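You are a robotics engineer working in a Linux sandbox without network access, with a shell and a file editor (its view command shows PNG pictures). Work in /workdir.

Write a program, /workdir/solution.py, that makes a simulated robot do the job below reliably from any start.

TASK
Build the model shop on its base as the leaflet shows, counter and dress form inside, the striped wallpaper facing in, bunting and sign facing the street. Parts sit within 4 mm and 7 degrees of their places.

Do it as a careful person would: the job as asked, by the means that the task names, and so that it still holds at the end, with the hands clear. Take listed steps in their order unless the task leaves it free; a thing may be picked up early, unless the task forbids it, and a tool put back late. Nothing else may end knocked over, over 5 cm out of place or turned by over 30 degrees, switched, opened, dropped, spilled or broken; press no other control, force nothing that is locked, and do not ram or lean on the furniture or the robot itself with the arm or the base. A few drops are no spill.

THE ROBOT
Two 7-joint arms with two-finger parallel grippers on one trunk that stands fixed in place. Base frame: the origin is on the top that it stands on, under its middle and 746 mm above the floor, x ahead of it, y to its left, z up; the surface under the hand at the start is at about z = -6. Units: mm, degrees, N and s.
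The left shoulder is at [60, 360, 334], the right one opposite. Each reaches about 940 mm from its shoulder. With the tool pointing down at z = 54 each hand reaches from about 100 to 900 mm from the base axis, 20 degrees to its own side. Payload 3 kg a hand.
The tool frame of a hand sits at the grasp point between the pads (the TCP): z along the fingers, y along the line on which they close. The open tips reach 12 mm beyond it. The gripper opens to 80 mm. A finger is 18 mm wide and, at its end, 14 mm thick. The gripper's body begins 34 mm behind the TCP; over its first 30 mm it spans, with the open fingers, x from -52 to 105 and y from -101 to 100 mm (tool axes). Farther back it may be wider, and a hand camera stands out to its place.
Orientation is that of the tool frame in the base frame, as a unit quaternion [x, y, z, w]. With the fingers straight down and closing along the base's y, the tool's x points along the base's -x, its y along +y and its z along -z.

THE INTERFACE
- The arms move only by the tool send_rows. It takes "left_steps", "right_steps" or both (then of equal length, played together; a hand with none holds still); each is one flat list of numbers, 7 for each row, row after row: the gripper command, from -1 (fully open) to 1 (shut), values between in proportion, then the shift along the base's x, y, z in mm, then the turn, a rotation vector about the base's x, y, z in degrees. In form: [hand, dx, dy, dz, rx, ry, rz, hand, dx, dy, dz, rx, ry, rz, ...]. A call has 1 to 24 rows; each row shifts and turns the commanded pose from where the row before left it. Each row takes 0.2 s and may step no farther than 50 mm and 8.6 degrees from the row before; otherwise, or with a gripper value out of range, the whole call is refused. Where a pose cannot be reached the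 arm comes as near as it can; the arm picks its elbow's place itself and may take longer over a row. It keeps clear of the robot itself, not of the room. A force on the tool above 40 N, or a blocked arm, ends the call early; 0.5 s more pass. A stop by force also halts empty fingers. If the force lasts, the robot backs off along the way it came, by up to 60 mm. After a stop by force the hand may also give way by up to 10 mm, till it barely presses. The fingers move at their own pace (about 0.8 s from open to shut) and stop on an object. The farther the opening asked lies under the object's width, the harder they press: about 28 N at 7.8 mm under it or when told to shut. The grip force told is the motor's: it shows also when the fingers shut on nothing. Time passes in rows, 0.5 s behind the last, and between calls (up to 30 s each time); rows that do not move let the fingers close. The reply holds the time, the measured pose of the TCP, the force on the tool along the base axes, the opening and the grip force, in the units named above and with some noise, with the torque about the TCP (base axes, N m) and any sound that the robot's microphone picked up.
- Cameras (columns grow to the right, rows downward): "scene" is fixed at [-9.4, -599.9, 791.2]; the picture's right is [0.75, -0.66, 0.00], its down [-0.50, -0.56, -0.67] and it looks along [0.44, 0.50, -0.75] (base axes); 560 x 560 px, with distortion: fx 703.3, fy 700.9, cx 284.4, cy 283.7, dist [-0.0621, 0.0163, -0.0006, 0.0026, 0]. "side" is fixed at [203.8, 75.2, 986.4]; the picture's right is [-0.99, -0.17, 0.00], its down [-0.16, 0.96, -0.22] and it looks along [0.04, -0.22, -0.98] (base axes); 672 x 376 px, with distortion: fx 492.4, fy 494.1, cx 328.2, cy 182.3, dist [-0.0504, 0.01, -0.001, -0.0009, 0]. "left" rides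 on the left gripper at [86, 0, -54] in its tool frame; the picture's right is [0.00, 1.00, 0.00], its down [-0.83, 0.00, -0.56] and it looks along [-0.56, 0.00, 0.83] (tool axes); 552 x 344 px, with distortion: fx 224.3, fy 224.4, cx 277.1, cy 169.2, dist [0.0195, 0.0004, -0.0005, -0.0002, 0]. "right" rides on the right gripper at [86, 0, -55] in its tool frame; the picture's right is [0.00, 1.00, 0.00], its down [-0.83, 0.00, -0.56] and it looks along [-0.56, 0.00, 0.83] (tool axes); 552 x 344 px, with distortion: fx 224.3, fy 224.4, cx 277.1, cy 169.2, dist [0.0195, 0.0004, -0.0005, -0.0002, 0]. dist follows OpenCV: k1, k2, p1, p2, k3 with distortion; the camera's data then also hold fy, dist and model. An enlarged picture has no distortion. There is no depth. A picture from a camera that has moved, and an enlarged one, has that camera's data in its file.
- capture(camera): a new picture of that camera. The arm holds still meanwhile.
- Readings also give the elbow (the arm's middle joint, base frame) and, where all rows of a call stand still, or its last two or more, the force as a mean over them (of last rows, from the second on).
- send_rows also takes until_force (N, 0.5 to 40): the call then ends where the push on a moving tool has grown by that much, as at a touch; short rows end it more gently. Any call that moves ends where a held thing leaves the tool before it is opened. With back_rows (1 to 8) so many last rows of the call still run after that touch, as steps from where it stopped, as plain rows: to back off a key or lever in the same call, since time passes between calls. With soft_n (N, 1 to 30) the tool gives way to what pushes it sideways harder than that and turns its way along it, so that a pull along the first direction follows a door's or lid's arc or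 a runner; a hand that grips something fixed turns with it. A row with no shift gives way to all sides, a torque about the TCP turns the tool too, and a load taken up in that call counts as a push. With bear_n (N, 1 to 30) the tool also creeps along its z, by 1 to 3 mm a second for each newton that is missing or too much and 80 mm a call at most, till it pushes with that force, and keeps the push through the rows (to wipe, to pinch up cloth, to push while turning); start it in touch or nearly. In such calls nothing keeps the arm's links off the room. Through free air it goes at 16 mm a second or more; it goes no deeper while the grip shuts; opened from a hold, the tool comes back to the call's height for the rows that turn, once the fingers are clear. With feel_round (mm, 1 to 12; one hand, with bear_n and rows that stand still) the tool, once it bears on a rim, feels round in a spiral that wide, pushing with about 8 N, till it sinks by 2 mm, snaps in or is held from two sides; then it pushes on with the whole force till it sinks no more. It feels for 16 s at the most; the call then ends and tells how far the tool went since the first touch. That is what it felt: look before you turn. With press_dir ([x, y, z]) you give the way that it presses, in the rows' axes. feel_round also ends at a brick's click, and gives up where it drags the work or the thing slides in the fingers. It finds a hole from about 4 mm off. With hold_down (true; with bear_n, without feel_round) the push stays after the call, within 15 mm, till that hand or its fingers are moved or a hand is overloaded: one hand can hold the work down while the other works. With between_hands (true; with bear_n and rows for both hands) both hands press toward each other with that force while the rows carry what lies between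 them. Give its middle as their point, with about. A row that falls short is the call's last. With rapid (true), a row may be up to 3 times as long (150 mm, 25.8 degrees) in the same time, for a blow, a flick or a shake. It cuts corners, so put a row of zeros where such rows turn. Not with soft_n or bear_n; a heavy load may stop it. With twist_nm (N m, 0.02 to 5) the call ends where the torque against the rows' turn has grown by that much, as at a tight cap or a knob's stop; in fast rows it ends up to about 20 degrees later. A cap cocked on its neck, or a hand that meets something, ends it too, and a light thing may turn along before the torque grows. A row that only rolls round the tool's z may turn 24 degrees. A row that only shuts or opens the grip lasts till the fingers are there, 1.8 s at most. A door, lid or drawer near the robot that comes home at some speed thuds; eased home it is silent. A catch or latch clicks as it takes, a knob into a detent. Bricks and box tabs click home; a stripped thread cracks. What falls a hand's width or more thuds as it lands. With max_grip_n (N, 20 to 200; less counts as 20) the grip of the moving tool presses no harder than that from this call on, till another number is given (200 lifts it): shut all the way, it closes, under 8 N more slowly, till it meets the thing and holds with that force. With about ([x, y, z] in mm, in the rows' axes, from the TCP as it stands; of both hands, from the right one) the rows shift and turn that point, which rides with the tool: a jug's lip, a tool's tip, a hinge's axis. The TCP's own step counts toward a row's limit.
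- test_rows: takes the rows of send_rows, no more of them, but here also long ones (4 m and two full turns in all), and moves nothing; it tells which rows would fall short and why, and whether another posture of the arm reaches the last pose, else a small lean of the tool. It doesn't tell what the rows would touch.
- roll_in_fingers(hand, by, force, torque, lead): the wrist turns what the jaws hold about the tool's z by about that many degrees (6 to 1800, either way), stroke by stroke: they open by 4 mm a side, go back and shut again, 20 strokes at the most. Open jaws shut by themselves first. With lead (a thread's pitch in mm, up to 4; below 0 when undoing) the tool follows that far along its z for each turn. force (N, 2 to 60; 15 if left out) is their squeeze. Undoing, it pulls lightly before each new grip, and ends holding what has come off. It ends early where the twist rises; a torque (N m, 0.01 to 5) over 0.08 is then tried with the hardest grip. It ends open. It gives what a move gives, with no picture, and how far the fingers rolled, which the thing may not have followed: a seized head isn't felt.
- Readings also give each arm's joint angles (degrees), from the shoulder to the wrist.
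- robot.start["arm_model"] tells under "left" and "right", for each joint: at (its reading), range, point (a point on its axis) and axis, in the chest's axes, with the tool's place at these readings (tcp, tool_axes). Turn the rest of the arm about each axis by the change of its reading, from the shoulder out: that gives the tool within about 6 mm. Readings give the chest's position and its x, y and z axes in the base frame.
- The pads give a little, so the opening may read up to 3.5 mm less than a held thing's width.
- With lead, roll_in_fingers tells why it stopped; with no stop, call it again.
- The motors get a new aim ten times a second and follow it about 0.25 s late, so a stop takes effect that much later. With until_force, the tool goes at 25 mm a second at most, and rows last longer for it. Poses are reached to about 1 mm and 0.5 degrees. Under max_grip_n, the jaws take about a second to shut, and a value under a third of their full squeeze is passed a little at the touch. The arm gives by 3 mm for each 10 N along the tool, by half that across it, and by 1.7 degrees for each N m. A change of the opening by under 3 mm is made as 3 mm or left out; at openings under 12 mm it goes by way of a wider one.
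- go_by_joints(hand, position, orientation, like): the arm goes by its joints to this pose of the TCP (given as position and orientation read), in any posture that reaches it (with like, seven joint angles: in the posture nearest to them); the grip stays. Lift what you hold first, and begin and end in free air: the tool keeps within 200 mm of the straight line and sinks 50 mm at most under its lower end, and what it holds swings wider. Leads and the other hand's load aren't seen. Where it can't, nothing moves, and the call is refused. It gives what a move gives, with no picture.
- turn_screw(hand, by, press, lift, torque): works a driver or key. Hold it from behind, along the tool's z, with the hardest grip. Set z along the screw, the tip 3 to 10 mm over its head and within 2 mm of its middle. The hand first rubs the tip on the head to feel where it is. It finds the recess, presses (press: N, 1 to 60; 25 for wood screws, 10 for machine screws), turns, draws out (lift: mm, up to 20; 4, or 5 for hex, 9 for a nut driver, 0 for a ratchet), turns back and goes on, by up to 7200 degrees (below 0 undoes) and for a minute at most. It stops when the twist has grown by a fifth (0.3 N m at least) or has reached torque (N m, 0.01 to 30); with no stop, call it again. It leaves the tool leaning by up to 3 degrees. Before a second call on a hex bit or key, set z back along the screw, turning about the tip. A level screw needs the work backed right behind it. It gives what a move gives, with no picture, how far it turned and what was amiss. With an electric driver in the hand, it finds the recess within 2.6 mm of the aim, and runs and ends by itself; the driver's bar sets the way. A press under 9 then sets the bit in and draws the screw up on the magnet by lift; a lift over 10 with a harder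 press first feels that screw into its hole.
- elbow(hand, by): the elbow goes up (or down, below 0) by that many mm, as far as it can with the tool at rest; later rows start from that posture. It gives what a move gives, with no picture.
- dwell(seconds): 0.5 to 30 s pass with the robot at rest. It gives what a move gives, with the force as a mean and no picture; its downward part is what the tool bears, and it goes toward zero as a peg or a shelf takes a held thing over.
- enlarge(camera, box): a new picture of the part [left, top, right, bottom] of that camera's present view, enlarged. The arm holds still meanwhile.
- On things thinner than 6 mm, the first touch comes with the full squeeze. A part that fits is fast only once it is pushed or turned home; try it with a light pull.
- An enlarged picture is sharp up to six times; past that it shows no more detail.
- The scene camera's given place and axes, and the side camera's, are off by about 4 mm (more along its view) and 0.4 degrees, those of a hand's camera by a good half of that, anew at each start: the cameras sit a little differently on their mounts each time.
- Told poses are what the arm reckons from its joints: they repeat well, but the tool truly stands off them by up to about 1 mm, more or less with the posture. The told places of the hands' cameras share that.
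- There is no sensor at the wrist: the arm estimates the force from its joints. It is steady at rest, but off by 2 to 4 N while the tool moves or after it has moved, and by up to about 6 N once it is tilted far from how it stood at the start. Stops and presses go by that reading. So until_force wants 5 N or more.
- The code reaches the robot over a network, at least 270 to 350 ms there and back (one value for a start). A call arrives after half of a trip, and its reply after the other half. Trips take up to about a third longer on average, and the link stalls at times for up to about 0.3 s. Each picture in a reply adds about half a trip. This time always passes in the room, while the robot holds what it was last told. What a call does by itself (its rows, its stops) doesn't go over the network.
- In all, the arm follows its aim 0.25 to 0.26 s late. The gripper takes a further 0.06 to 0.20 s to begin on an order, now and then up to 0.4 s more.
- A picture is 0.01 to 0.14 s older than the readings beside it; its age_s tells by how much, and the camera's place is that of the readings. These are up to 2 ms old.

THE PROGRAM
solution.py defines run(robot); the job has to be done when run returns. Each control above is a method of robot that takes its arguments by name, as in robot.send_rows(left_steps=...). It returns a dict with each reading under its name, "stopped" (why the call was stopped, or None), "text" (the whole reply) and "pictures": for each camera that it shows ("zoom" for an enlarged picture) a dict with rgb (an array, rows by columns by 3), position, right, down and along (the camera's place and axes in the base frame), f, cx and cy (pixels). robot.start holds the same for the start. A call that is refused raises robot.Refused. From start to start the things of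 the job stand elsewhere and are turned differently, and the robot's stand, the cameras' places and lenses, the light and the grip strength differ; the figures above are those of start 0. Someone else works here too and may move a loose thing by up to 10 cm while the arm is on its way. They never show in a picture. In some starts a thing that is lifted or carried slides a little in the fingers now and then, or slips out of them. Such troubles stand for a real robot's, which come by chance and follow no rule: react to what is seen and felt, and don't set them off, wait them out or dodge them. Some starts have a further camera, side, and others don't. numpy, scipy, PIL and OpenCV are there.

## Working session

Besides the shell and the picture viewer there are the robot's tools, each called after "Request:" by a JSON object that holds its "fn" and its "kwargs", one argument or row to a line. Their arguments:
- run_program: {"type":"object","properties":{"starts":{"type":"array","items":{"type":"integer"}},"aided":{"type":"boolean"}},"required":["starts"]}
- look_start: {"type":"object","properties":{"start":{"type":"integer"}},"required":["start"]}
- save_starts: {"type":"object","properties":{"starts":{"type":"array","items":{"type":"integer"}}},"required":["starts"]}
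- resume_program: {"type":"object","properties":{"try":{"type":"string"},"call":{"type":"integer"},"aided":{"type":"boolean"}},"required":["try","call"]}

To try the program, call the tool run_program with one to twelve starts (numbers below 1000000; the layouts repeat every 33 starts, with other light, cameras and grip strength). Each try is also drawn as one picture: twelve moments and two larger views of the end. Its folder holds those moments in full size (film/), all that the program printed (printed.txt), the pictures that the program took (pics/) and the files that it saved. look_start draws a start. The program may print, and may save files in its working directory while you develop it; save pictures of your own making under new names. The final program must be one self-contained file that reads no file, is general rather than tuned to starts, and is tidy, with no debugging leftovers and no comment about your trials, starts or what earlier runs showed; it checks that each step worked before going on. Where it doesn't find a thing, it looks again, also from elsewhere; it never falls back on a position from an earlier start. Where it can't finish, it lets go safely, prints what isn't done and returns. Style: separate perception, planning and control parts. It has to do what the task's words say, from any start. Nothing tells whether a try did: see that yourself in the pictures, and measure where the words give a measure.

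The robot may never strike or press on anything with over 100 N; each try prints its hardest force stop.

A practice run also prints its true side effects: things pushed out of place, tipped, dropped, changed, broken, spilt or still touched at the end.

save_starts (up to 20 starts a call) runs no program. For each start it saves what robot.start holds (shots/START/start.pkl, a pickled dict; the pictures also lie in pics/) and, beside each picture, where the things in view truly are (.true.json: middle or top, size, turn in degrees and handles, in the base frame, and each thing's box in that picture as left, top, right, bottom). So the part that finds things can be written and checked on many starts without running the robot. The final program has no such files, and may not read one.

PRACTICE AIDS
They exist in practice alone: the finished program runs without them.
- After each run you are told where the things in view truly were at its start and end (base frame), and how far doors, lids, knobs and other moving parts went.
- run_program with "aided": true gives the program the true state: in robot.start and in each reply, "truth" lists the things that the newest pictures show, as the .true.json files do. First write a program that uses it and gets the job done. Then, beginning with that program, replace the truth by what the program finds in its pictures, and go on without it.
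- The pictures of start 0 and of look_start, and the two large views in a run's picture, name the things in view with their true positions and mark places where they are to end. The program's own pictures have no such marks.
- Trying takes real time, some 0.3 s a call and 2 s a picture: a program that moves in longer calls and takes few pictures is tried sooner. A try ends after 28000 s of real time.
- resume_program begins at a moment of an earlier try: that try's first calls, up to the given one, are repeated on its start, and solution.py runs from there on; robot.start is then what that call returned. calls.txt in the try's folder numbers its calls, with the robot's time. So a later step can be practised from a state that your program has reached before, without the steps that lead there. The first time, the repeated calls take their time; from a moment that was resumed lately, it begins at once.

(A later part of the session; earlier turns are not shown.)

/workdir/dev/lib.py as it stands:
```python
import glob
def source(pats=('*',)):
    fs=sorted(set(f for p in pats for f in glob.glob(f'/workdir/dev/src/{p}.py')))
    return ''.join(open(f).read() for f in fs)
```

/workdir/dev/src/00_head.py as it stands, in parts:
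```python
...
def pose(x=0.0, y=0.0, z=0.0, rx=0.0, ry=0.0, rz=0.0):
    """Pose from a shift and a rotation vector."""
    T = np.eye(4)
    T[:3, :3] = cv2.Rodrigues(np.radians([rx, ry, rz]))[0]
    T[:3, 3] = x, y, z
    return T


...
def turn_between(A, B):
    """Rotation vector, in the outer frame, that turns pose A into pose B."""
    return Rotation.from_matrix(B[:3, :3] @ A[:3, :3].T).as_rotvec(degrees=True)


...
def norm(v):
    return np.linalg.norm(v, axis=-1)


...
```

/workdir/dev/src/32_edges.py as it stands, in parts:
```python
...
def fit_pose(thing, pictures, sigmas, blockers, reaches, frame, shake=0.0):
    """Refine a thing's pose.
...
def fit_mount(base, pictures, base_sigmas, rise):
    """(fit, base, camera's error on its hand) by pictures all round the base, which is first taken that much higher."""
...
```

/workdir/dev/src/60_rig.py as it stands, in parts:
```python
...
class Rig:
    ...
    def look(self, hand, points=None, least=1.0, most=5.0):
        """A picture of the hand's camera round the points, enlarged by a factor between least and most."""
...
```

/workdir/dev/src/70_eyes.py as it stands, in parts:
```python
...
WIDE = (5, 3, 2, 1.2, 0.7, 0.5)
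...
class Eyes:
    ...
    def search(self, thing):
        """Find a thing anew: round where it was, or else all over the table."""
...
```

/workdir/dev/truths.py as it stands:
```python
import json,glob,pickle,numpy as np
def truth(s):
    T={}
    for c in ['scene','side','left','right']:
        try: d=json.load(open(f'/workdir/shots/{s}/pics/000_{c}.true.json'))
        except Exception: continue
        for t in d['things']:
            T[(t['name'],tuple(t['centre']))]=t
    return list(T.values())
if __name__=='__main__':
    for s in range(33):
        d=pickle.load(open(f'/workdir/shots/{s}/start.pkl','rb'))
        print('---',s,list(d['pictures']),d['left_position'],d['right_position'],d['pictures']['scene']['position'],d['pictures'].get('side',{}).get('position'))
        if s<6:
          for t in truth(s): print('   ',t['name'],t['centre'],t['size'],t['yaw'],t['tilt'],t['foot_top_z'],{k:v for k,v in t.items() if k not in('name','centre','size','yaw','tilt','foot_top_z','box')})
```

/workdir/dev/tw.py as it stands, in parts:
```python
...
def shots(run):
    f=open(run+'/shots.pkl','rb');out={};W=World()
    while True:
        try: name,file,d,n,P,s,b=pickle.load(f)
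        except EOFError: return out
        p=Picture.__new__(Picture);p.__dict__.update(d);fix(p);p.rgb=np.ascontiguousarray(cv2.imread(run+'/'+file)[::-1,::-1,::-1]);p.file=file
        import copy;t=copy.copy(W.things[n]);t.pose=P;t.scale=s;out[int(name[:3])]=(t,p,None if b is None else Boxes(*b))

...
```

View /workdir/tmp/m.png

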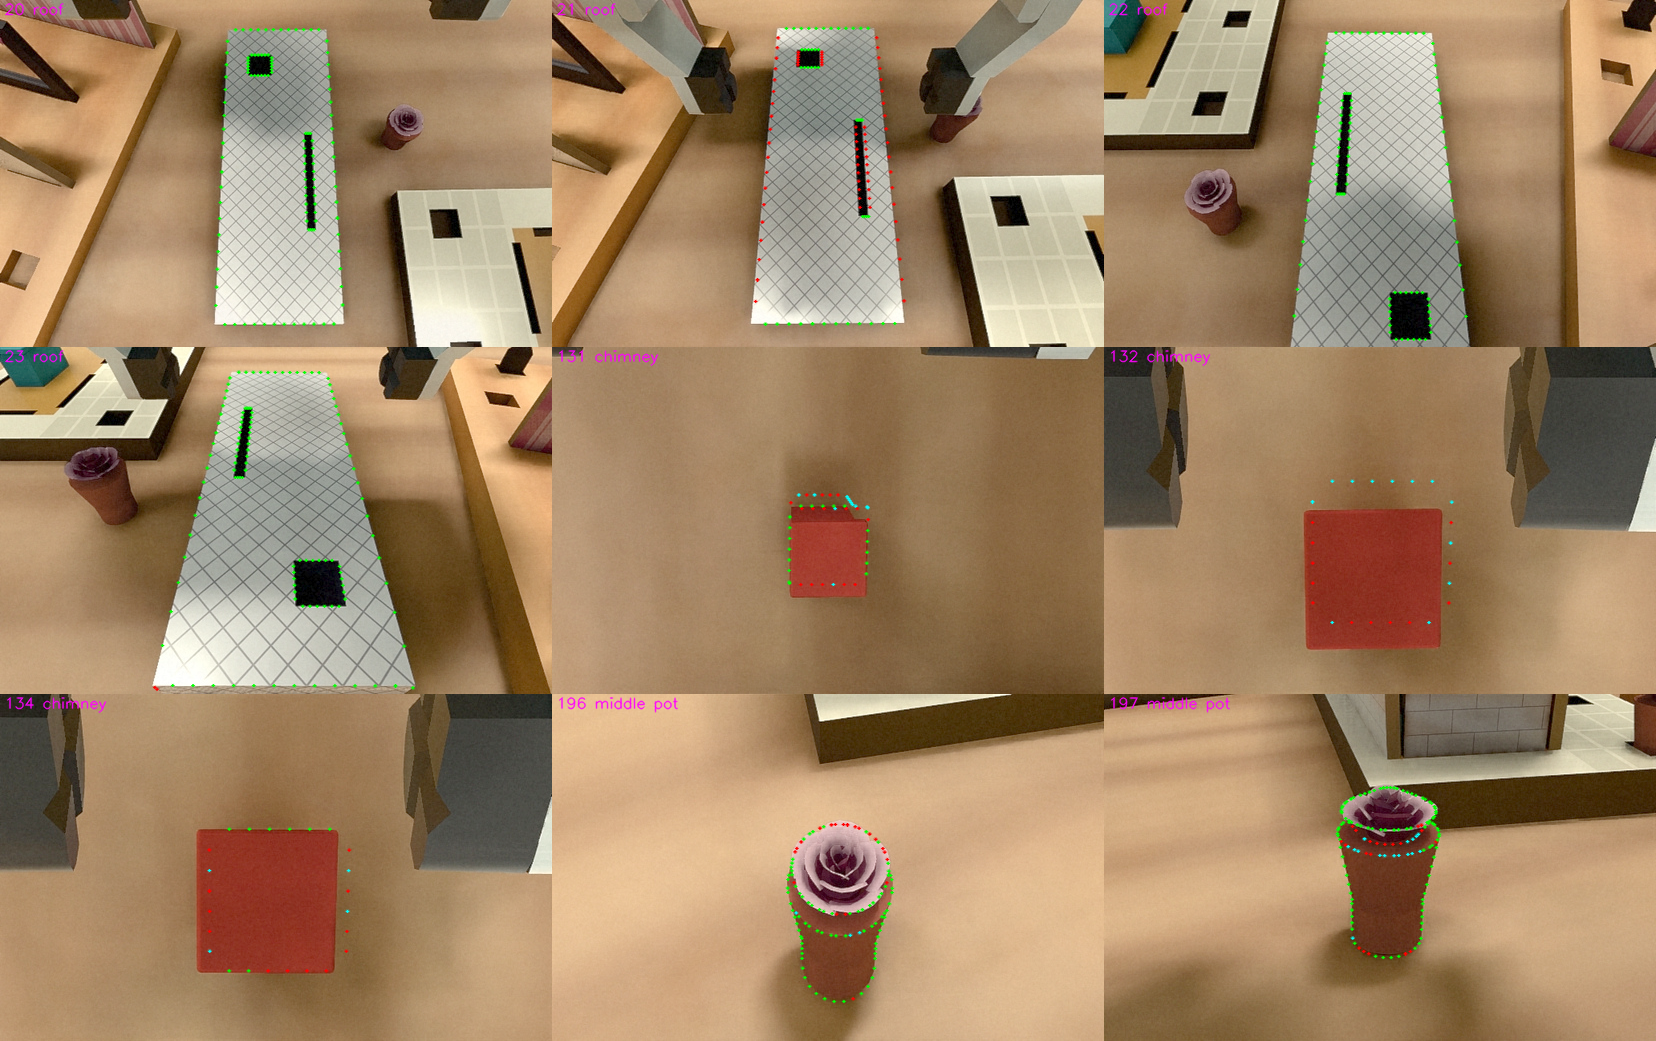

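```bash
cd /workdir && cat > dev/drift.py <<'E'
import os;os.environ['OMP_NUM_THREADS']=os.environ['OPENBLAS_NUM_THREADS']='1'
exec(open('/workdir/dev/env.py').read())
import re
def load(run):
    L=open(run+'/log.txt').read().split('\n');cal={};k=None
    for l in L:
        if m:=re.search(r'saved (\d+) cal',l): k=int(m[1])
        if m:=re.search(r'calibrated (\w+)',l): cal[m[1]]=k
        if m:=re.search(r'saved (\d+) survey',l): sk=int(m[1])
    return cal,sk
def pairs(S):
    for k in sorted(S)[:-1]:
        if k+1 not in S: continue
        (a,p,b),(c,q,d)=S[k],S[k+1]
        if a.name==c.name and a.name in('rack','roof','base','counter') and p.file!=q.file and norm(turn_between(p.tool,q.tool))<3 and p.tool[2,3]-q.tool[2,3]>45 and norm((a.pose-c.pose)[:3,3])<3 and np.allclose(p.mount,q.mount): yield S[k],S[k+1]
def drift(P,mount):
    out=[]
    for pr in P:
        at=[]
        for t,p,b in pr:
            t=copy.copy(t);t.pose=pr[0][0].pose;p=copy.copy(p);p.mount=mount
            fit_pose(t,[p],(3,3,3,.1,.1,3),b,WIDE[1:],pose(*t.pose[:3,3]));at.append(t.pose[:3,3])
        out.append((at[1]-at[0])@p.tool[:3,:3]/norm((pr[0][1].tool-pr[1][1].tool)[:3,3])*100)
    return np.median(out,0)
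if __name__=='__main__':
  for run in sorted(glob.glob('/workdir/runs/05[012]_*')+glob.glob('/workdir/runs/045_*'))[int(sys.argv[1])::2]:
    cal,sk=load(run);W,over,_,_=look(f'{run}/look{sk:02d}.pkl');S=shots(run);P=list(pairs(S))
    for h,k in cal.items():
        _,pics,_,_=look(f'{run}/look{k:02d}.pkl')
        m=over[0 if h=='left' else -1].mount.copy();mine=[p for p in over if np.allclose(p.mount,m)];Q=[x for x in P if np.allclose(x[0][1].mount,m)][:5]
        if not Q: continue
        f,tw,m2=fit_mount(W.base,pics+mine,[1,1,.5,.1,.1,.5,.003],0)
        print(run[-8:],h,len(Q),m,drift(Q,m),'->',m2,drift(Q,m2),round(f.share,2),flush=True)
E
(timeout 570 python3 dev/drift.py 0 > tmp/d0.txt 2>&1 & timeout 570 python3 dev/drift.py 1 > tmp/d1.txt 2>&1; wait); sort tmp/d0.txt tmp/d1.txt
```

```text
start106 left 5 [-0.58 -0.04 -2.64  0.28  0.    0.12] [-0.14 -0.01  0.02] -> [-0.62 -0.02 -2.65  0.27  0.01  0.1 ] [-0.13  0.    0.02] 0.98
start106 right 5 [1.98 0.35 0.83 0.11 0.31 0.08] [-0.24  0.19  0.25] -> [2.08 0.3  0.93 0.1  0.29 0.13] [-0.23  0.12  0.22] 0.99
start107 left 5 [-0.94  1.09 -7.8   0.24  0.19  0.05] [-0.14  0.29  0.69] -> [-1.35  1.09 -8.17  0.21  0.29 -0.13] [-0.09  0.32  0.69] 0.98
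start107 right 4 [-1.09 -0.36 -3.66  0.18 -0.1  -0.07] [-0.08  0.09  0.24] -> [-1.15 -0.43 -3.82  0.18 -0.08 -0.11] [-0.07  0.09  0.24] 0.99
start112 left 5 [ 0.5  -2.21  0.    0.12 -0.01 -0.13] [-0.15  0.06  0.06] -> [ 0.57 -2.15 -0.31  0.11 -0.02 -0.1 ] [-0.15  0.05  0.06] 0.99
start112 right 5 [-0.63  1.51  0.83 -0.    0.08  0.14] [-0.18  0.08  0.19] -> [-0.47  1.58  0.46 -0.01  0.04  0.23] [-0.16  0.05  0.2 ] 0.99
start113 left 5 [-2.05 -1.25 -2.39 -0.03 -0.05  0.11] [-0.33 -0.09  0.07] -> [-2.07 -1.26 -2.49 -0.04 -0.06  0.1 ] [-0.32 -0.07  0.08] 0.99
start113 right 5 [ 0.94  0.29  0.92 -0.04  0.05  0.08] [-0.2   0.11  0.17] -> [ 1.05  0.26  1.26 -0.05  0.02  0.12] [-0.08  0.11  0.08] 0.98
start114 left 5 [ 0.69  2.37 -0.09  0.19 -0.   -0.03] [ 0.12 -0.06 -0.02] -> [ 0.68  2.48 -0.15  0.18  0.02 -0.06] [ 0.12 -0.06 -0.02] 0.99
start114 right 3 [-0.94 -0.26 -1.24  0.03  0.03  0.04] [-0.16  0.21 -0.02] -> [-1.06 -0.22 -1.39  0.02  0.07 -0.02] [-0.15  0.21 -0.03] 0.99
start115 left 5 [-1.17 -0.61 -3.71  0.13 -0.16  0.15] [-0.03  0.04 -0.01] -> [-1.75 -0.67 -2.42  0.1   0.   -0.07] [0.07 0.18 0.03] 0.89
start115 right 1 [-0.08 -1.12  0.33  0.08  0.04  0.18] [ 0.71  0.15 -0.78] -> [-0.07 -1.12  0.84  0.08  0.03  0.21] [ 0.71  0.14 -0.76] 0.98
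start116 left 5 [ 0.57 -1.79 -0.75 -0.01 -0.18  0.03] [-0.01  0.2  -0.06] -> [ 0.65 -1.82 -0.76 -0.01 -0.2   0.06] [ 0.    0.18 -0.06] 0.98
start116 right 4 [-0.24  0.52  0.03  0.36  0.16  0.15] [ 0.04 -0.05 -0.16] -> [-0.28  0.56 -0.11  0.37  0.16  0.15] [-0.   -0.05 -0.09] 0.97
start117 left 5 [-2.92 -1.99 -0.14 -0.3  -0.09  0.21] [-0.2  -0.12  0.04] -> [-2.83 -2.09  0.42 -0.32 -0.1   0.26] [-0.15 -0.13  0.04] 0.98
start118 left 5 [-2.34 -0.75 -1.24  0.14  0.01  0.15] [ 0.03 -0.1  -0.12] -> [-2.54 -0.52 -1.44  0.14  0.08  0.01] [ 0.01 -0.02 -0.12] 0.99
start118 right 3 [ 1.01  4.19  4.57  0.18 -0.15 -0.09] [ 0.06  0.15 -0.13] -> [ 0.91  4.27  4.77  0.2  -0.12 -0.11] [ 0.01  0.13 -0.11] 0.98
start119 left 5 [ 0.47 -0.61 -3.2   0.18  0.23 -0.06] [-0.06 -0.02 -0.08] -> [ 0.43 -0.47 -2.97  0.2   0.26 -0.09] [-0.08 -0.03 -0.11] 0.97
start119 right 4 [-0.02 -0.58  0.77  0.21 -0.01  0.2 ] [-0.1   0.17  0.2 ] -> [-0.21 -0.57  0.46  0.22  0.05  0.13] [-0.11  0.18  0.18] 0.99
start120 left 5 [-0.13 -1.08 -0.74 -0.08 -0.16  0.04] [-0.    0.07  0.08] -> [-0.25 -1.04 -0.94 -0.09 -0.12 -0.02] [0.02 0.07 0.08] 0.99
start120 right 1 [ 0.53  2.22 -1.77  0.05  0.15  0.2 ] [0.18 0.09 0.39] -> [ 0.43  2.25 -1.96  0.04  0.18  0.17] [0.2  0.08 0.27] 0.99
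start121 left 5 [-1.91 -0.34 -3.53 -0.09  0.38  0.14] [-0.11  0.05 -0.35] -> [-2.04 -0.31 -3.78 -0.1   0.4   0.07] [-0.08  0.08 -0.35] 0.99
start121 right 3 [-3.76 -0.24  2.87 -0.01 -0.01 -0.03] [-0.26 -0.1   0.25] -> [-4.07 -0.2   2.81 -0.01  0.08 -0.16] [-0.27 -0.11  0.25] 0.94
start122 left 5 [-0.05 -0.47  0.54  0.06 -0.04 -0.03] [ 0.11  0.39 -0.31] -> [-0.11 -0.2   0.03  0.   -0.03 -0.1 ] [ 0.21  0.45 -0.28] 0.97
start123 left 5 [-2.08 -2.65 -3.25  0.19 -0.2  -0.04] [ 0.02 -0.4  -0.01] -> [-2.18 -2.67 -3.06  0.2  -0.17 -0.09] [-0.01 -0.46 -0.01] 0.99
start123 right 1 [-0.16  2.56 -1.01  0.27 -0.19  0.03] [-0.26  0.3   0.08] -> [-0.11  2.47 -0.91  0.25 -0.2   0.07] [-0.24  0.3   0.08] 0.97
start124 left 5 [-4.01 -0.54  0.67  0.19  0.02  0.18] [-0.32 -0.04 -0.05] -> [-3.93 -0.58  0.9   0.18  0.01  0.21] [-0.31 -0.15 -0.04] 0.97
start125 left 5 [-1.64 -2.22 -0.34  0.05  0.15  0.03] [-0.16 -0.14 -0.12] -> [-1.61 -2.14 -0.37  0.04  0.16  0.02] [-0.15 -0.14 -0.13] 0.98
start126 left 5 [ 0.15  0.1  -0.08 -0.14  0.18 -0.19] [-0.09 -0.39 -0.11] -> [ 0.15  0.06  0.14 -0.14  0.18 -0.19] [-0.09 -0.39 -0.11] 0.99
start126 right 3 [ 1.15  0.2  -0.21 -0.13  0.13 -0.03] [ 0.01 -0.08  0.05] -> [ 1.01  0.11  0.16 -0.13  0.17 -0.12] [ 0.01 -0.04  0.05] 0.98
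start127 left 5 [-1.45  1.02  0.04 -0.17 -0.07 -0.03] [-0.08 -0.09 -0.01] -> [-1.59  1.12  0.08 -0.16 -0.04 -0.16] [-0.09  0.04 -0.03] 0.99
start127 right 1 [ 0.4   0.98 -1.36 -0.02 -0.13  0.1 ] [-0.54 -0.02  0.29] -> [ 0.38  0.98 -1.06 -0.02 -0.12  0.09] [-0.54 -0.02  0.3 ] 0.98
start128 left 5 [-1.79 -0.62 -1.91  0.01 -0.25 -0.1 ] [-0.23  0.14  0.04] -> [-1.75 -0.71 -1.93  0.   -0.26 -0.1 ] [-0.21  0.15  0.04] 0.99
start128 right 1 [0.12 0.4  3.94 0.07 0.08 0.15] [ 0.01 -0.01 -0.1 ] -> [0.16 0.26 4.36 0.06 0.06 0.14] [ 0.01  0.04 -0.08] 0.98
start129 left 5 [-2.13 -1.08 -1.27  0.24  0.13  0.2 ] [-0.47 -0.29 -0.05] -> [-2.18 -1.14 -1.28  0.24  0.12  0.2 ] [-0.46 -0.28 -0.06] 0.98
start129 right 4 [-1.45  1.42  4.27  0.06 -0.01  0.2 ] [0.12 0.04 0.22] -> [-1.55  1.42  3.46  0.07  0.02  0.13] [0.1  0.07 0.21] 0.95
start130 left 5 [-1.   -0.76 -3.51  0.07  0.02  0.08] [-0.36 -0.3   0.11] -> [-1.03 -0.87 -3.5   0.07  0.02  0.08] [-0.37 -0.3   0.11] 0.99
start130 right 4 [ 0.57  3.15 -1.29 -0.   -0.03  0.06] [-0.02 -0.02  0.26] -> [ 0.58  3.03 -0.93  0.   -0.04  0.01] [-0.12  0.01  0.33] 0.98
start131 left 5 [ 0.19 -0.07 -1.24 -0.06  0.11  0.11] [-0.18  0.    0.21] -> [ 0.18  0.03 -1.63 -0.07  0.12  0.12] [-0.15  0.    0.21] 0.99
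start131 right 1 [ 0.68 -0.76 -4.52  0.06  0.06 -0.07] [-0.33  0.12  0.1 ] -> [ 0.69 -0.73 -4.89  0.05  0.05 -0.08] [-0.3   0.14  0.1 ] 0.98
start132 left 5 [-1.88 -2.4   0.45  0.01  0.13  0.27] [-0.   -0.14 -0.  ] -> [-1.81 -2.47  0.44  0.01  0.1   0.32] [ 0.03 -0.15 -0.  ] 0.98
start160 left 5 [-0.81 -0.1  -0.41  0.16 -0.02 -0.01] [-0.08 -0.03 -0.06] -> [-0.89  0.22 -0.48  0.22 -0.02 -0.16] [-0.17  0.08 -0.11] 0.99
start160 right 3 [ 1.37  2.63 -1.74 -0.06 -0.15 -0.13] [ 0.   -0.08  0.08] -> [ 1.52  2.57 -1.4  -0.12 -0.12  0.  ] [ 0.11 -0.3   0.12] 0.98
```

```bash
cd /workdir && wc -l dev/src/* && cat dev/src/70_eyes*
```

```text
   140 dev/src/00_head.py
   178 dev/src/10_kit.py
   178 dev/src/20_world.py
    59 dev/src/30_picture.py
   245 dev/src/32_edges.py
   278 dev/src/34_find.py
    83 dev/src/36_table.py
    92 dev/src/40_kin.py
   148 dev/src/45_space.py
   446 dev/src/50_plan.py
   155 dev/src/60_rig.py
    81 dev/src/65_motion.py
   277 dev/src/70_eyes.py
   231 dev/src/75_hands.py
   186 dev/src/80_job.py
  2777 total


# =============================================================================
# Control: looking
# =============================================================================

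WIDE = (5, 3, 2, 1.2, 0.7, 0.5)
NARROW = WIDE[2:]
KIT_AREA = np.array([(20, -660), (620, 320)])
WHOLE_TABLE = np.array([(0, -680), (620, 400)])
# (hand, x, y, heading) of the looks straight down that together cover the table.
STATIONS = [("left", 300, 70, 0), ("left", 330, -170, 0), ("right", 380, -330, 0), ("right", 270, -590, -20)]
# (heading, lean, distance) of views.
CALIBRATION_VIEWS = [(-135, -30, 170), (-90, 0, 290), (-20, -30, 300), (20, 5, 190), (90, -30, 170), (135, 0, 220)]
WIDE_VIEWS = [(-100, -12, 330), (0, -25, 330), (100, -12, 330)]
CLOSE_VIEWS = [(-115, 0, 240), (0, 0, 240), (115, 0, 240)]
SURE = 0.85


def least_merit(thing):
    """The merit from which a sighting is believed; a panel's plain outline is more easily mistaken."""
    return 0.82 if thing.shape.flat else 0.72


class Eyes:
    """Takes pictures with the hands' cameras and keeps the world up to date."""

    def __init__(self, rig, world, planner, mover):
        self.rig, self.world, self.planner, self.mover = rig, world, planner, mover
        self.calibrated, self.vain_searches = set(), 0
        self.station_shifts = itertools.cycle([(0, 0, 0), (60, 40, -70), (-40, -40, 60)])

    def aim(self, hand, points, *wishes, hiders=Boxes.spanning()):
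        """Point a hand's camera at the points; tells whether it could."""
        rig = self.rig
        posture = self.planner.view(hand, np.atleast_2d(points), wishes, hiders + rig.body(OTHER[hand]),
                                    rig.joints(OTHER[hand]), rig.joints(hand))
        if posture is None:
            return False
        try:
            self.mover.go(hand, posture)
        except OutOfReach:
            return False
        return True

    def overview(self, zoom=2.85):
        """Pictures of the whole table, each time from other places."""
        pictures, shift = [], next(self.station_shifts)
        for hand, *station in STATIONS:
            x, y, heading = np.add(station, shift)
            if not self.world.held(hand):
                self.mover.park(OTHER[hand])
                if self.aim(hand, (x, y, 0), (heading, -CAMERA_TILT, 430)):
                    pictures.append(self.rig.look(hand, least=zoom))
        return pictures

    def look_round(self, points, views, least=1.0, hiders=Boxes.spanning()):
        """Pictures of the points from several sides, from others after a search in vain; by the nearer free hand."""
        pictures = {}
        for hand in sorted(OTHER, reverse=bool(points[:, 1].mean() < -120)):
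            if len(pictures) < len(views) and not self.world.held(hand):
                self.mover.park(OTHER[hand])
                for view in views:
                    wish = np.add(view, (wrap(45 * self.vain_searches, 115), 0, 0))
                    if view not in pictures and self.aim(hand, points, wish, hiders=hiders):
                        pictures[view] = self.rig.look(hand, points, least)
        return list(pictures.values())

    def survey(self):
        """Find the kit, calibrate the cameras on its base, and map what else is on the table."""
        world, pictures = self.world, self.overview()
        if len(self.calibrated) < 2:
            self.calibrated.clear()
            self.find_base(pictures)
        for hand in sorted(set(OTHER) - self.calibrated, reverse=True):
            self.calibrate(hand)
        finder, world.suspects = Finder(world, pictures), Boxes.spanning()
        for thing in sorted(world.things.values(), key=lambda thing: -norm(thing.shape.half)):
            if thing.pose is None:
                sightings = finder.upright(thing, KIT_AREA)
                best, second, *_ = [*map(first, sightings), 0, 0]
                note("sighted", thing.name, best, second, truth_miss(replace(thing, pose=sightings[0][1]), pictures[0]) if sightings else "")  #DBG
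                if best > max(least_merit(thing), second + 0.2):
                    world.move(thing, sightings[0][1])
                else:
                    self.accept(thing, self.examine(thing, sightings))
        map_table(world, pictures)
        HOOK("survey", self, pictures)  #DBG

    def find_base(self, pictures):
        """Find the base and its rough size, in single pictures since the cameras do not yet agree."""
        world, found = self.world, []
        for scale, picture in itertools.product((0.95, 1.0, 1.05), pictures[1:3]):
            world.set_scale(scale)
            found += [(merit, T, scale) for merit, T in Finder(world, [picture]).upright(world.base, KIT_AREA)]
        if not found:
            raise Trouble("the base is not to be seen")
        _, world.base.pose, scale = max(found, key=first)
        world.set_scale(scale)
        for _, T in Finder(world, pictures).upright(world.rack, KIT_AREA)[:1]:
            note("suspected", truth_miss(replace(world.rack, pose=T), pictures[0]))  #DBG
            world.suspect(world.rack, T)

    def calibrate(self, hand):
        """Find how a camera sits on its hand, and with that the base's pose and size and the table's height."""
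        world, base = self.world, self.world.base
        self.mover.park(OTHER[hand])
        pictures = [self.rig.look(hand, base.corners()) for view in CALIBRATION_VIEWS
                    if self.aim(hand, base.corners(), view)]
        HOOK("cal", self, pictures)  #DBG
        sigmas = [1, 1, 0.5, 0.1, 0.1, 0.5, 0.003] if self.calibrated else [4, 4, 6, 0.1, 0.1, 2, 0.03]
        fits = [fit_mount(base, pictures, sigmas, rise) for rise in ([0] if self.calibrated else range(-12, 13, 4))]
        note("  shares", [round(float(f[0].share), 2) for f in fits], [round(float(f[1].pose[2, 3]), 1) for f in fits])  #DBG
        fit, twin, mount = max(fits, key=lambda found: found[0].share)
        if fit.share < 0.85:
            raise Trouble(f"the {hand} camera does not show the base clearly")
        base.pose, self.rig.mount[hand][:] = twin.pose, mount
        note("calibrated", hand, len(pictures), twin.scale, self.rig.mount[hand], truth_miss(twin, pictures[0]))  #DBG
        world.set_scale(twin.scale)
        world.table = base.at(z=-BASE_HEIGHT)[2, 3]
        self.calibrated.add(hand)

    def search(self, thing):
        """Find a thing anew: round where it was, or else all over the table."""
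        world, found = self.world, []
        if thing.pose is not None:
            area = thing.middle[:2] + np.array([[-140], [140]])
            points = np.array([(x, y, world.table + 20) for x, y in itertools.product(*area.T)])
            sightings = Finder(world, self.look_round(points, WIDE_VIEWS, least=3.8)).anyhow(thing, area, 270000)
            found = self.examine(thing, [(0, thing.pose)] * thing.placed + sightings)
        if max(map(first, found), default=0) < least_merit(thing):
            found += self.examine(thing, Finder(world, self.overview(3.8)).anyhow(thing, WHOLE_TABLE, 810000))
        self.accept(thing, found)

    def examine(self, thing, sightings):
        """New sightings, from close looks at the places of the best ones, up to the first that is sure."""
        visited, found = [], []
        for _, T in sightings[:3]:
            self.world.suspect(thing, T)
        for _, T in sightings:
            twin = replace(thing, pose=T)
            if len(visited) == 4 or max(map(first, found), default=0) >= SURE:
                break
            if all(norm(twin.middle - place) > 15 for place in visited):
                visited.append(twin.middle)
                found += self.close_look(thing, twin)
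        self.world.suspects = Boxes.spanning()
        return found

    def close_look(self, thing, guess):
        """The sightings near a guess."""
        world = self.world
        hiders = blocks(part for part in world.parts if part is not thing and part.carrier and not thing.shape.holes)
        finder = Finder(world, self.look_round(guess.corners(15), CLOSE_VIEWS, hiders=hiders))
        area = guess.middle[:2] + np.array([[-15], [15]])
        found = [(merit + self.credit(thing, T), T) for merit, T in finder.anyhow(thing, area, 60000, [guess.pose])]
        for merit, T in best_first(found)[:1]: note("examined", thing.name, merit, replace(thing, pose=T).tilt, truth_miss(replace(thing, pose=T), finder.pictures[0]))  #DBG
        return found

    def credit(self, thing, T):
        """What speaks for a pose apart from the edges: the part was seated there, or a panel stands right in a slot."""
        if thing.placed and norm((T - thing.pose)[:3, 3]) < 3:
            return 0.25
        slotted = thing.shape.flat and any(self.world.socket_at(thing, T @ pose(rz=turn)) for turn in (0, 180))
        return 0.15 * slotted

    def accept(self, thing, sightings):
        """Take the best sighting for true; after searches in vain also a less clear one."""
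        merit, T = max(sightings, key=first, default=(0, None))
        if merit < least_merit(thing) - 0.06 * min(self.vain_searches, 3):
            self.vain_searches += 1
            raise Lost(thing)
        if isinstance(thing, Part):
            self.world.lodge(thing, settled(thing.shape, self.facing(thing, T) if thing.printed else T))
        else:
            self.world.move(thing, T)
        self.vain_searches = 0

    def facing(self, part, T):
        """The pose of a panel, turned round if its print is seen to be on the other side."""
        twin, blockers = replace(part, pose=T), self.world.blockers(part)
        views = [(yaw_of(T @ pose(rz=side)), 15 - 30 * abs(T[2, 1]), 220) for side in (90, -90)]
        pictures = self.look_round(twin.corners(3), views, hiders=blockers)
        faces = [face for picture in pictures if (face := print_contrast(twin, picture, blockers))]
        for face in faces: note("  face", part.name, *face)  #DBG
        if not faces:
            self.vain_searches += 1
            raise Lost(part)
        vote = sum(side * np.clip(np.log(contrast / PRINT_CONTRAST), -1, 2) for side, contrast in faces)
        return T @ pose(rz=180) if vote * part.printed < 0 else T

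    def locate(self, thing, pictures, reaches):
        """Correct the place and turn of a resting thing by the pictures, and take along what stands in it."""
        world, twin = self.world, copy.copy(thing)
        fit = fit_standing(twin, pictures, world.blockers(thing), reaches)
        shot(twin, pictures[-1], world.blockers(thing), fit)  #DBG
        if fit.worst_share < 0.4:
            raise Lost(thing)
        world.move(thing, slid(thing.pose, *fit.values[[0, 1, 5]]))

    def sight(self, hand, thing, reaches, earlier=()):
        """Correct the pose of a thing in a hand's view, by way of the board that it stands in."""
        board = self.world.board_under(thing)
        picture = self.rig.look(hand, board.corners(6))
        self.locate(board, [*earlier, picture], reaches)
        return picture

    def confirm(self, part, pictures):
        """Check that a part is where it is believed to be, as far as the pictures show it."""
        shares = []
        for picture in pictures:
            twin = copy.copy(part)
            fit = fit_pose(twin, [picture], (0.5, 0.5, 0.8, 2, 2, 1), self.world.blockers(part), WIDE[1:], part.pose)
            if sum(map(len, fit.met)) > 25:
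                shot(twin, picture, self.world.blockers(part), fit)  #DBG
                shares.append(fit.worst_share * (norm(twin.middle - part.middle) < 4))
        note("confirm", part.name, max(shares, default=-1.0))  #DBG
        if max(shares, default=1) < 0.42:
            raise Lost(part)

    def review(self, parts):
        """Look at the shop from all sides, and check that these parts are seated."""
        world = self.world
        pictures = self.look_round(np.r_[world.base.corners(), world.base.corners() + 110 * UP], CLOSE_VIEWS)
        for picture in pictures:
            self.align(picture, world.base)
        for part in parts:
            self.confirm(part, pictures)

    def align(self, picture, board, *more):
        """Take the arm's own error out of a picture, by the board in it and in more pictures from the same place."""
        twin = copy.copy(board)
        fit = fit_standing(twin, [picture, *more], self.world.blockers(board), WIDE)
        note("  aligned", fit.values, fit.share)  #DBG
        if fit.share > 0.55:
            picture.told = board.pose @ inverse(twin.pose) @ picture.told

    def refit_hold(self, part, tool, pictures, sigmas, reaches, **guesses):
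        """Correct how a part sits in the fingers, if the pictures show it well enough. Tells whether they did."""
        part.pose, blockers = tool @ part.hold.pose, self.world.blockers(part)
        fit = fit_held(part, tool, pictures, sigmas, blockers, reaches, **guesses)
        for picture in pictures: shot(part, picture, blockers, fit)  #DBG
        if len(pictures) > 1: note("inspected", fit.share, (part.pose - tool @ part.hold.pose)[:3, 3], turn_between(tool @ part.hold.pose, part.pose))  #DBG
        if sure := fit.share > 0.42:
            part.hold.pose = inverse(tool) @ part.pose
        part.pose = tool @ part.hold.pose
        return sure

    def check_hold(self, part, picture, reaches):
        """See in its own hand's picture how a part sits. A panel shows its edge alone, and nothing along its face."""
        side_on = not part.shape.flat and not blindness(picture.tool, part.pose, self.world.clutter([part]))
        sigmas = (1.2, 0.4, 0.7, 0.3, 3, 0.5) if side_on else (1.2, 0.4, 0, 0.3, 0.5, 0.5)
        if part.shape.flat:
            sigmas = (0, 0.4, 0, 0.3, 0, 0.5)
        sags = range(0, 13, 3) if side_on else [0]
        return self.refit_hold(part, picture.tool, [picture], sigmas, reaches, sags=sags)

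    def inspect(self, part, board=None, swings=(0, -10, 10, -25, 25)):
        """Have the other hand's camera see from two sides how a held part hangs, and stands to a board."""
        rig, hand = self.rig, part.hold.hand
        self.mover.check_load(hand)
        watcher, pictures = OTHER[hand], [rig.look(hand, part.corners(12))]
        back, across = rig.joints(watcher), yaw_of(rig.pose(hand) @ pose(rz=90))
        for side in (-45, 45):
            wishes = [(across + side, 30, 260), (across + side + 180, 30, 260)]
            if part.tilt > 30:
                wishes += [(side / 2, 15, 260), (2 * side, 15, 260)]
            if self.aim(watcher, part.vertices(), *wishes, hiders=self.world.blockers(part)):
                pictures.append(rig.look(watcher, part.corners(max(swings)), most=6))
                if board:
                    self.align(pictures[-1], board, rig.look(watcher, board.corners(6)))
        if len(pictures) < 3: note("NOVIEW", len(pictures))  #DBG
        self.mover.check_load(hand)
        if len(pictures) > 1:
            self.refit_hold(part, pictures[0].tool, pictures, (3, 0.4, 3, 0.3, 6, 0.5), WIDE,
                            sags=(0, -6, 6, 12, 18), swings=swings)
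        self.mover.go(watcher, back)
```

```bash
cd /workdir && cat dev/src/32_edges*
```

```text
# =============================================================================
# Perception: fitting the kit's shapes to the edges in pictures
# =============================================================================

HOLE_PLAY = 0.2
PAD_MIDDLE = 4.0


@dataclass
class Edges:
    """Points on a shape's edges. faces are the two normals there; dark points into a hole."""
    points: np.ndarray
    along: np.ndarray
    faces: np.ndarray
    dark: np.ndarray

    def __getitem__(self, chosen):
        return Edges(self.points[chosen], self.along[chosen], self.faces[chosen], self.dark[chosen])

    def __len__(self):
        return len(self.points)


def side_faces(shape):
    low, high = shape.rings[:-1], shape.rings[1:]
    return unit(np.cross(np.roll(low, -1, 1) - low, high - low))


@cache
def edges_of(shape):
    rings, sides = shape.rings, side_faces(shape)
    cap = np.tile(UP, (1, rings.shape[1], 1))
    faces = np.concatenate([-cap, sides, cap])
    none = np.zeros(3)
    lines = [(*line, none) for group in ((rings, np.roll(rings, -1, 1), faces[:-1], faces[1:]),
                                         (rings[:-1], rings[1:], sides, np.roll(sides, 1, 1)))
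             for line in zip(*(part.reshape(-1, 3) for part in group))]
    for x, y, length, width in shape.holes:
        corners = (x, y, shape.top) + np.array([(1, 1, 0), (-1, 1, 0), (-1, -1, 0), (1, -1, 0)]) * (
            length / 2 + HOLE_PLAY, width / 2 + HOLE_PLAY, 0)
        lines += [(a, b, UP, UP, np.cross(UP, unit(b - a))) for a, b in zip(corners, np.roll(corners, -1, 0))]
    samples = []
    for a, b, first, second, dark in lines:
        length = norm(b - a)
        count = int(np.ceil(length / 2 if length < 4 else np.sqrt(length) * 1.5))
        samples += [(a + (b - a) * (k + 1) / (count + 1), unit(b - a), (first, second), dark) for k in range(count)]
    return Edges(*map(np.array, zip(*samples)))


def hides_itself(shape, eye, points):
    """Which points on the shape it hides from the eye, both in its own frame."""
    hidden = np.zeros(len(points), bool)
    starts = points + 0.4 * unit(eye - points)
    for low, high, sides in zip(shape.rings[:-1], shape.rings[1:], side_faces(shape)):
        if high[0, 2] > low[0, 2]:
            normals = np.vstack([sides, -UP, UP])
            outside = starts @ normals.T - np.r_[dot(sides, low), -low[0, 2], high[0, 2]] + 0.1
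            closing = (starts - eye) @ normals.T
            with np.errstate(divide="ignore", invalid="ignore"):
                crossing = outside / closing
            enter = np.where(closing > 0, crossing, 0).max(1)
            hidden |= np.maximum(enter, 0) < np.where(closing < 0, crossing, 1).min(1)
    return hidden


def edges_facing(shape, eye):
    """The outline, the creases and the holes of a shape as an eye in its frame sees them."""
    edges = edges_of(shape)
    facing = dot(edges.faces, unit(eye - edges.points)[:, None])
    sharp = (dot(edges.faces[:, 0], edges.faces[:, 1]) < 0.6) | edges.dark.any(1)
    edges = edges[(facing.max(1) > 0) & ((facing.min(1) <= 0) | sharp & (facing.min(1) > 0.1))]
    return edges[~hides_itself(shape, eye, edges.points)]


def visible_edges(thing, picture, blockers=None):
    """The edges of a thing that a picture shows."""
    eye = picture.camera[:3, 3]
    edges = edges_facing(thing.shape, apply(inverse(thing.pose), eye) / thing.scale)
    points = apply(thing.pose, edges.points * thing.scale)
    seen = picture.inside(picture.project(points), 4) & ((points - eye) @ picture.camera[:3, 2] > 20)
    seen[seen] = ~picture.robot.hide(eye, points[seen])
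    if blockers is not None:
        seen[seen] = ~blockers.hide(eye, points[seen], 0.8)
    return edges[seen]


def finger_outline(opening):
    """The fingers as they stand in their own camera's view."""
    inner = opening / 2
    return Boxes.spanning(*[(-half, half, side * (inner + near), side * (inner + far), z0, z1) for side in (-1, 1)
                            for half, near, far, z0, z1 in ((10, 0.3, 15.5, -7.5, 13), (11.5, 8, 22, -19, -7),
                                                            (12, 13, 28, -40, -19))])


def normals_in_picture(thing, picture, edges):
    """Pixels of the edges, unit normals there (into the hole, at a hole's rim), and pixels for each mm."""
    def pixels(points):
        return picture.project(apply(thing.pose, points * thing.scale))

    at = pixels(edges.points)
    normals = unit(pixels(edges.points + edges.along) - at)[:, ::-1] * (1, -1)
    normals *= np.where(dot(pixels(edges.points + edges.dark) - at, normals) < 0, -1, 1)[:, None]
    depth = (apply(thing.pose, edges.points * thing.scale) - picture.camera[:3, 3]) @ picture.camera[:3, 2]
    return at, normals, picture.focal / depth


def edge_profiles(picture, pixels, normals, dark, reach):
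    """Offsets across the edges, in pixels, and how strong an edge there is at each."""
    offsets = np.arange(-np.ceil(reach) - 2, np.ceil(reach) + 2.1, 0.5)
    lines = pixels[:, None] + offsets[:, None] * normals[:, None]
    sideways = (normals[:, ::-1] * (1, -1))[:, None]
    light = np.mean([picture.sample(picture.light, lines + k * sideways) for k in (-3, -1.5, 0, 1.5, 3)], 0)
    slope = ndimage.gaussian_filter1d(light, 2.0, axis=1, order=1) / (light.mean(1, keepdims=True) + 0.02) * 5
    strength = np.where(dark[:, None], np.maximum(-slope.mean(-1), 0), norm(slope) / np.sqrt(3))
    return offsets, strength


def match_edges(thing, picture, edges, reach):
    """Look up to reach mm across each edge for it: pixels found, normals, weights, and pixels for each mm."""
    pixels, normals, density = normals_in_picture(thing, picture, edges)
    span = np.maximum(reach * density, 2.5)
    offsets, strength = edge_profiles(picture, pixels, normals, edges.dark.any(1), span.max())
    before, here, after = strength[:, :-2], strength[:, 1:-1], strength[:, 2:]
    away = offsets[1:-1] / span[:, None]
    merit = np.sqrt(here) * np.exp(-away ** 2) * ((here >= before) & (here > after) & (np.abs(away) <= 1))
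    pick = np.arange(len(edges)), merit.argmax(1)
    before, here, after = before[pick], here[pick], after[pick]
    offset = offsets[1:-1][pick[1]] + 0.25 * (before - after) / np.minimum(before - 2 * here + after, -1e-6)
    weights = np.clip((here - 0.04) / 0.16, 0, 1) * (merit[pick] > 0)
    return pixels + np.clip(offset, -span, span)[:, None] * normals, normals, weights, density


@dataclass
class Fit:
    """met tells, for each view and each point on its edges, whether the picture has an edge there."""
    values: np.ndarray
    met: list

    @property
    def share(self):
        return sum(map(sum, self.met)) / (sum(map(len, self.met)) + 15)

    @property
    def support(self):
        """How many more points are met than missed."""
        return sum((2 * met - 1).sum() for met in self.met)

    @property
    def worst_share(self):
        return min((met.mean() for met in self.met if len(met) > 20), default=1.0)


def fit_edges(views, place, sigmas, reaches):
    """Find the values that lay things' edges on those of the pictures.

    views: (thing, picture, blockers); place(values) sets poses, scales or mounts; sigmas: how well the
    values, which begin at 0, are known before.
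    """
    values, sigmas = np.zeros(len(sigmas)), np.asarray(sigmas, float)
    for reach in reaches:
        place(values)
        matches = []
        for thing, picture, blockers in views:
            edges = visible_edges(thing, picture, blockers)
            if len(edges):
                matches.append((thing, picture, edges.points, *match_edges(thing, picture, edges, reach)))
        if not matches:
            return Fit(values, [])
        found = np.concatenate([match[5] for match in matches])
        noise = np.concatenate([np.hypot(0.12 * reach + 0.05, 0.4 / match[6]) for match in matches])

        def misses(trial):
            place(trial)
            return np.concatenate([
                dot(picture.project(apply(thing.pose, points * thing.scale)) - pixels, normals) / density
                for thing, picture, points, pixels, normals, _, density in matches]) / noise

        miss = misses(values)
        slopes = np.array([misses(values + step) - miss for step in np.diag(sigmas) * 1e-3]).T * 1e3
        change = np.zeros(len(values))
        for _ in range(6):
            weighted = slopes.T * found / (1 + ((miss + slopes @ change) / 2) ** 2) ** 2 / 3
            information = weighted @ slopes + np.eye(len(values))
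            change = -np.linalg.solve(information, weighted @ miss + values / sigmas)
        values = values + change * sigmas
    met = found * (np.abs(misses(values)) < 2.5)
    return Fit(values, np.split(met, np.cumsum([len(match[5]) for match in matches])[:-1]))


def fit_pose(thing, pictures, sigmas, blockers, reaches, frame, shake=0.0):
    """Refine a thing's pose.

    sigmas: x, y, z, rx, ry, rz in the frame; shake: how far off the places of the pictures but the first may be.
    """
    start = inverse(frame) @ thing.pose
    spin = start[:3, 2] * thing.shape.round
    shaken = [(picture, picture.told) for picture in pictures[1:] if shake]

    def place(values):
        thing.pose = frame @ pose(*values[:3], *(values[3:6] - spin * (spin @ values[3:6]))) @ start
        for (picture, told), error in zip(shaken, values[6:].reshape(-1, 3)):
            picture.told = shifted(told, error)

    sigmas = np.r_[np.maximum(sigmas, 1e-4), np.full(3 * len(shaken), shake)]
    fit = fit_edges([(thing, picture, blockers) for picture in pictures], place, sigmas, reaches)
    for picture, told in shaken:
        picture.told = told
    return fit


def fit_standing(thing, pictures, blockers, reaches):
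    """Refine the pose of a thing that rests on a level; height and tilt take up the arm's own errors."""
    return fit_pose(thing, pictures, (3, 3, 0.8, 0.1, 0.1, 3), blockers, reaches, pose(*thing.pose[:3, 3]))


def fit_held(part, tool, pictures, sigmas, blockers, reaches, sags=(0,), swings=(0,)):
    """Refine the pose of a held part, which may have sagged and swung between the pads, and rolled if it is round."""
    pads = tool @ pose(z=PAD_MIDDLE, ry=np.degrees(np.arctan2(tool[2, 0], tool[2, 2])))
    deepest = min(tool_gap(blockers, part.box(), part.pose), 0) - 2
    slips = [pose(z=-sag, ry=swing) for sag, swing in itertools.product(sags, swings)]
    slips += [pose(rx=roll) for roll in (-6, 6, -13, 13) if part.shape.round]
    guesses, found = [pads @ slip @ inverse(pads) @ part.pose for slip in slips] + [tool @ part.hold.first], []
    for part.pose in guesses:
        loose = (0, 0, 1.5 * bool(found), 2.0 * part.shape.round, 0, 0)
        fit = fit_pose(part, pictures, np.maximum(sigmas, loose), blockers, reaches, pads, shake=0.5)
        if not found or tool_gap(blockers, part.box(), part.pose) > deepest:
            found.append((fit.support - 12 * bool(found), fit, part.pose))
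    _, fit, part.pose = max(found, key=first)
    if fit is not found[0][1]: note("SAG", found[0][0], fit.support)  #DBG
    return fit


def fit_mount(base, pictures, base_sigmas, rise):
    """(fit, base, camera's error on its hand) by pictures all round the base, which is first taken that much higher."""
    twin, start, mount = copy.copy(base), shifted(base.pose, rise * UP), np.zeros(6)
    views = [(twin, copy.copy(picture), None) for picture in pictures]

    def place(values):
        twin.pose, twin.scale, mount[:] = start @ pose(*values[:6]), base.scale * (1 + values[6]), values[7:13]
        for (_, view, _), picture, error in zip(views, pictures, values[13:].reshape(-1, 6)):
            view.told, view.mount = picture.told @ pose(*error), mount

    sigmas = base_sigmas + [2] * 3 + [0.25] * 3 + ([0.3] * 3 + [0.06] * 3) * len(pictures)
    return fit_edges(views, place, sigmas, (7, 4, 2.5, 1.5, 0.8, 0.5)), twin, mount
```

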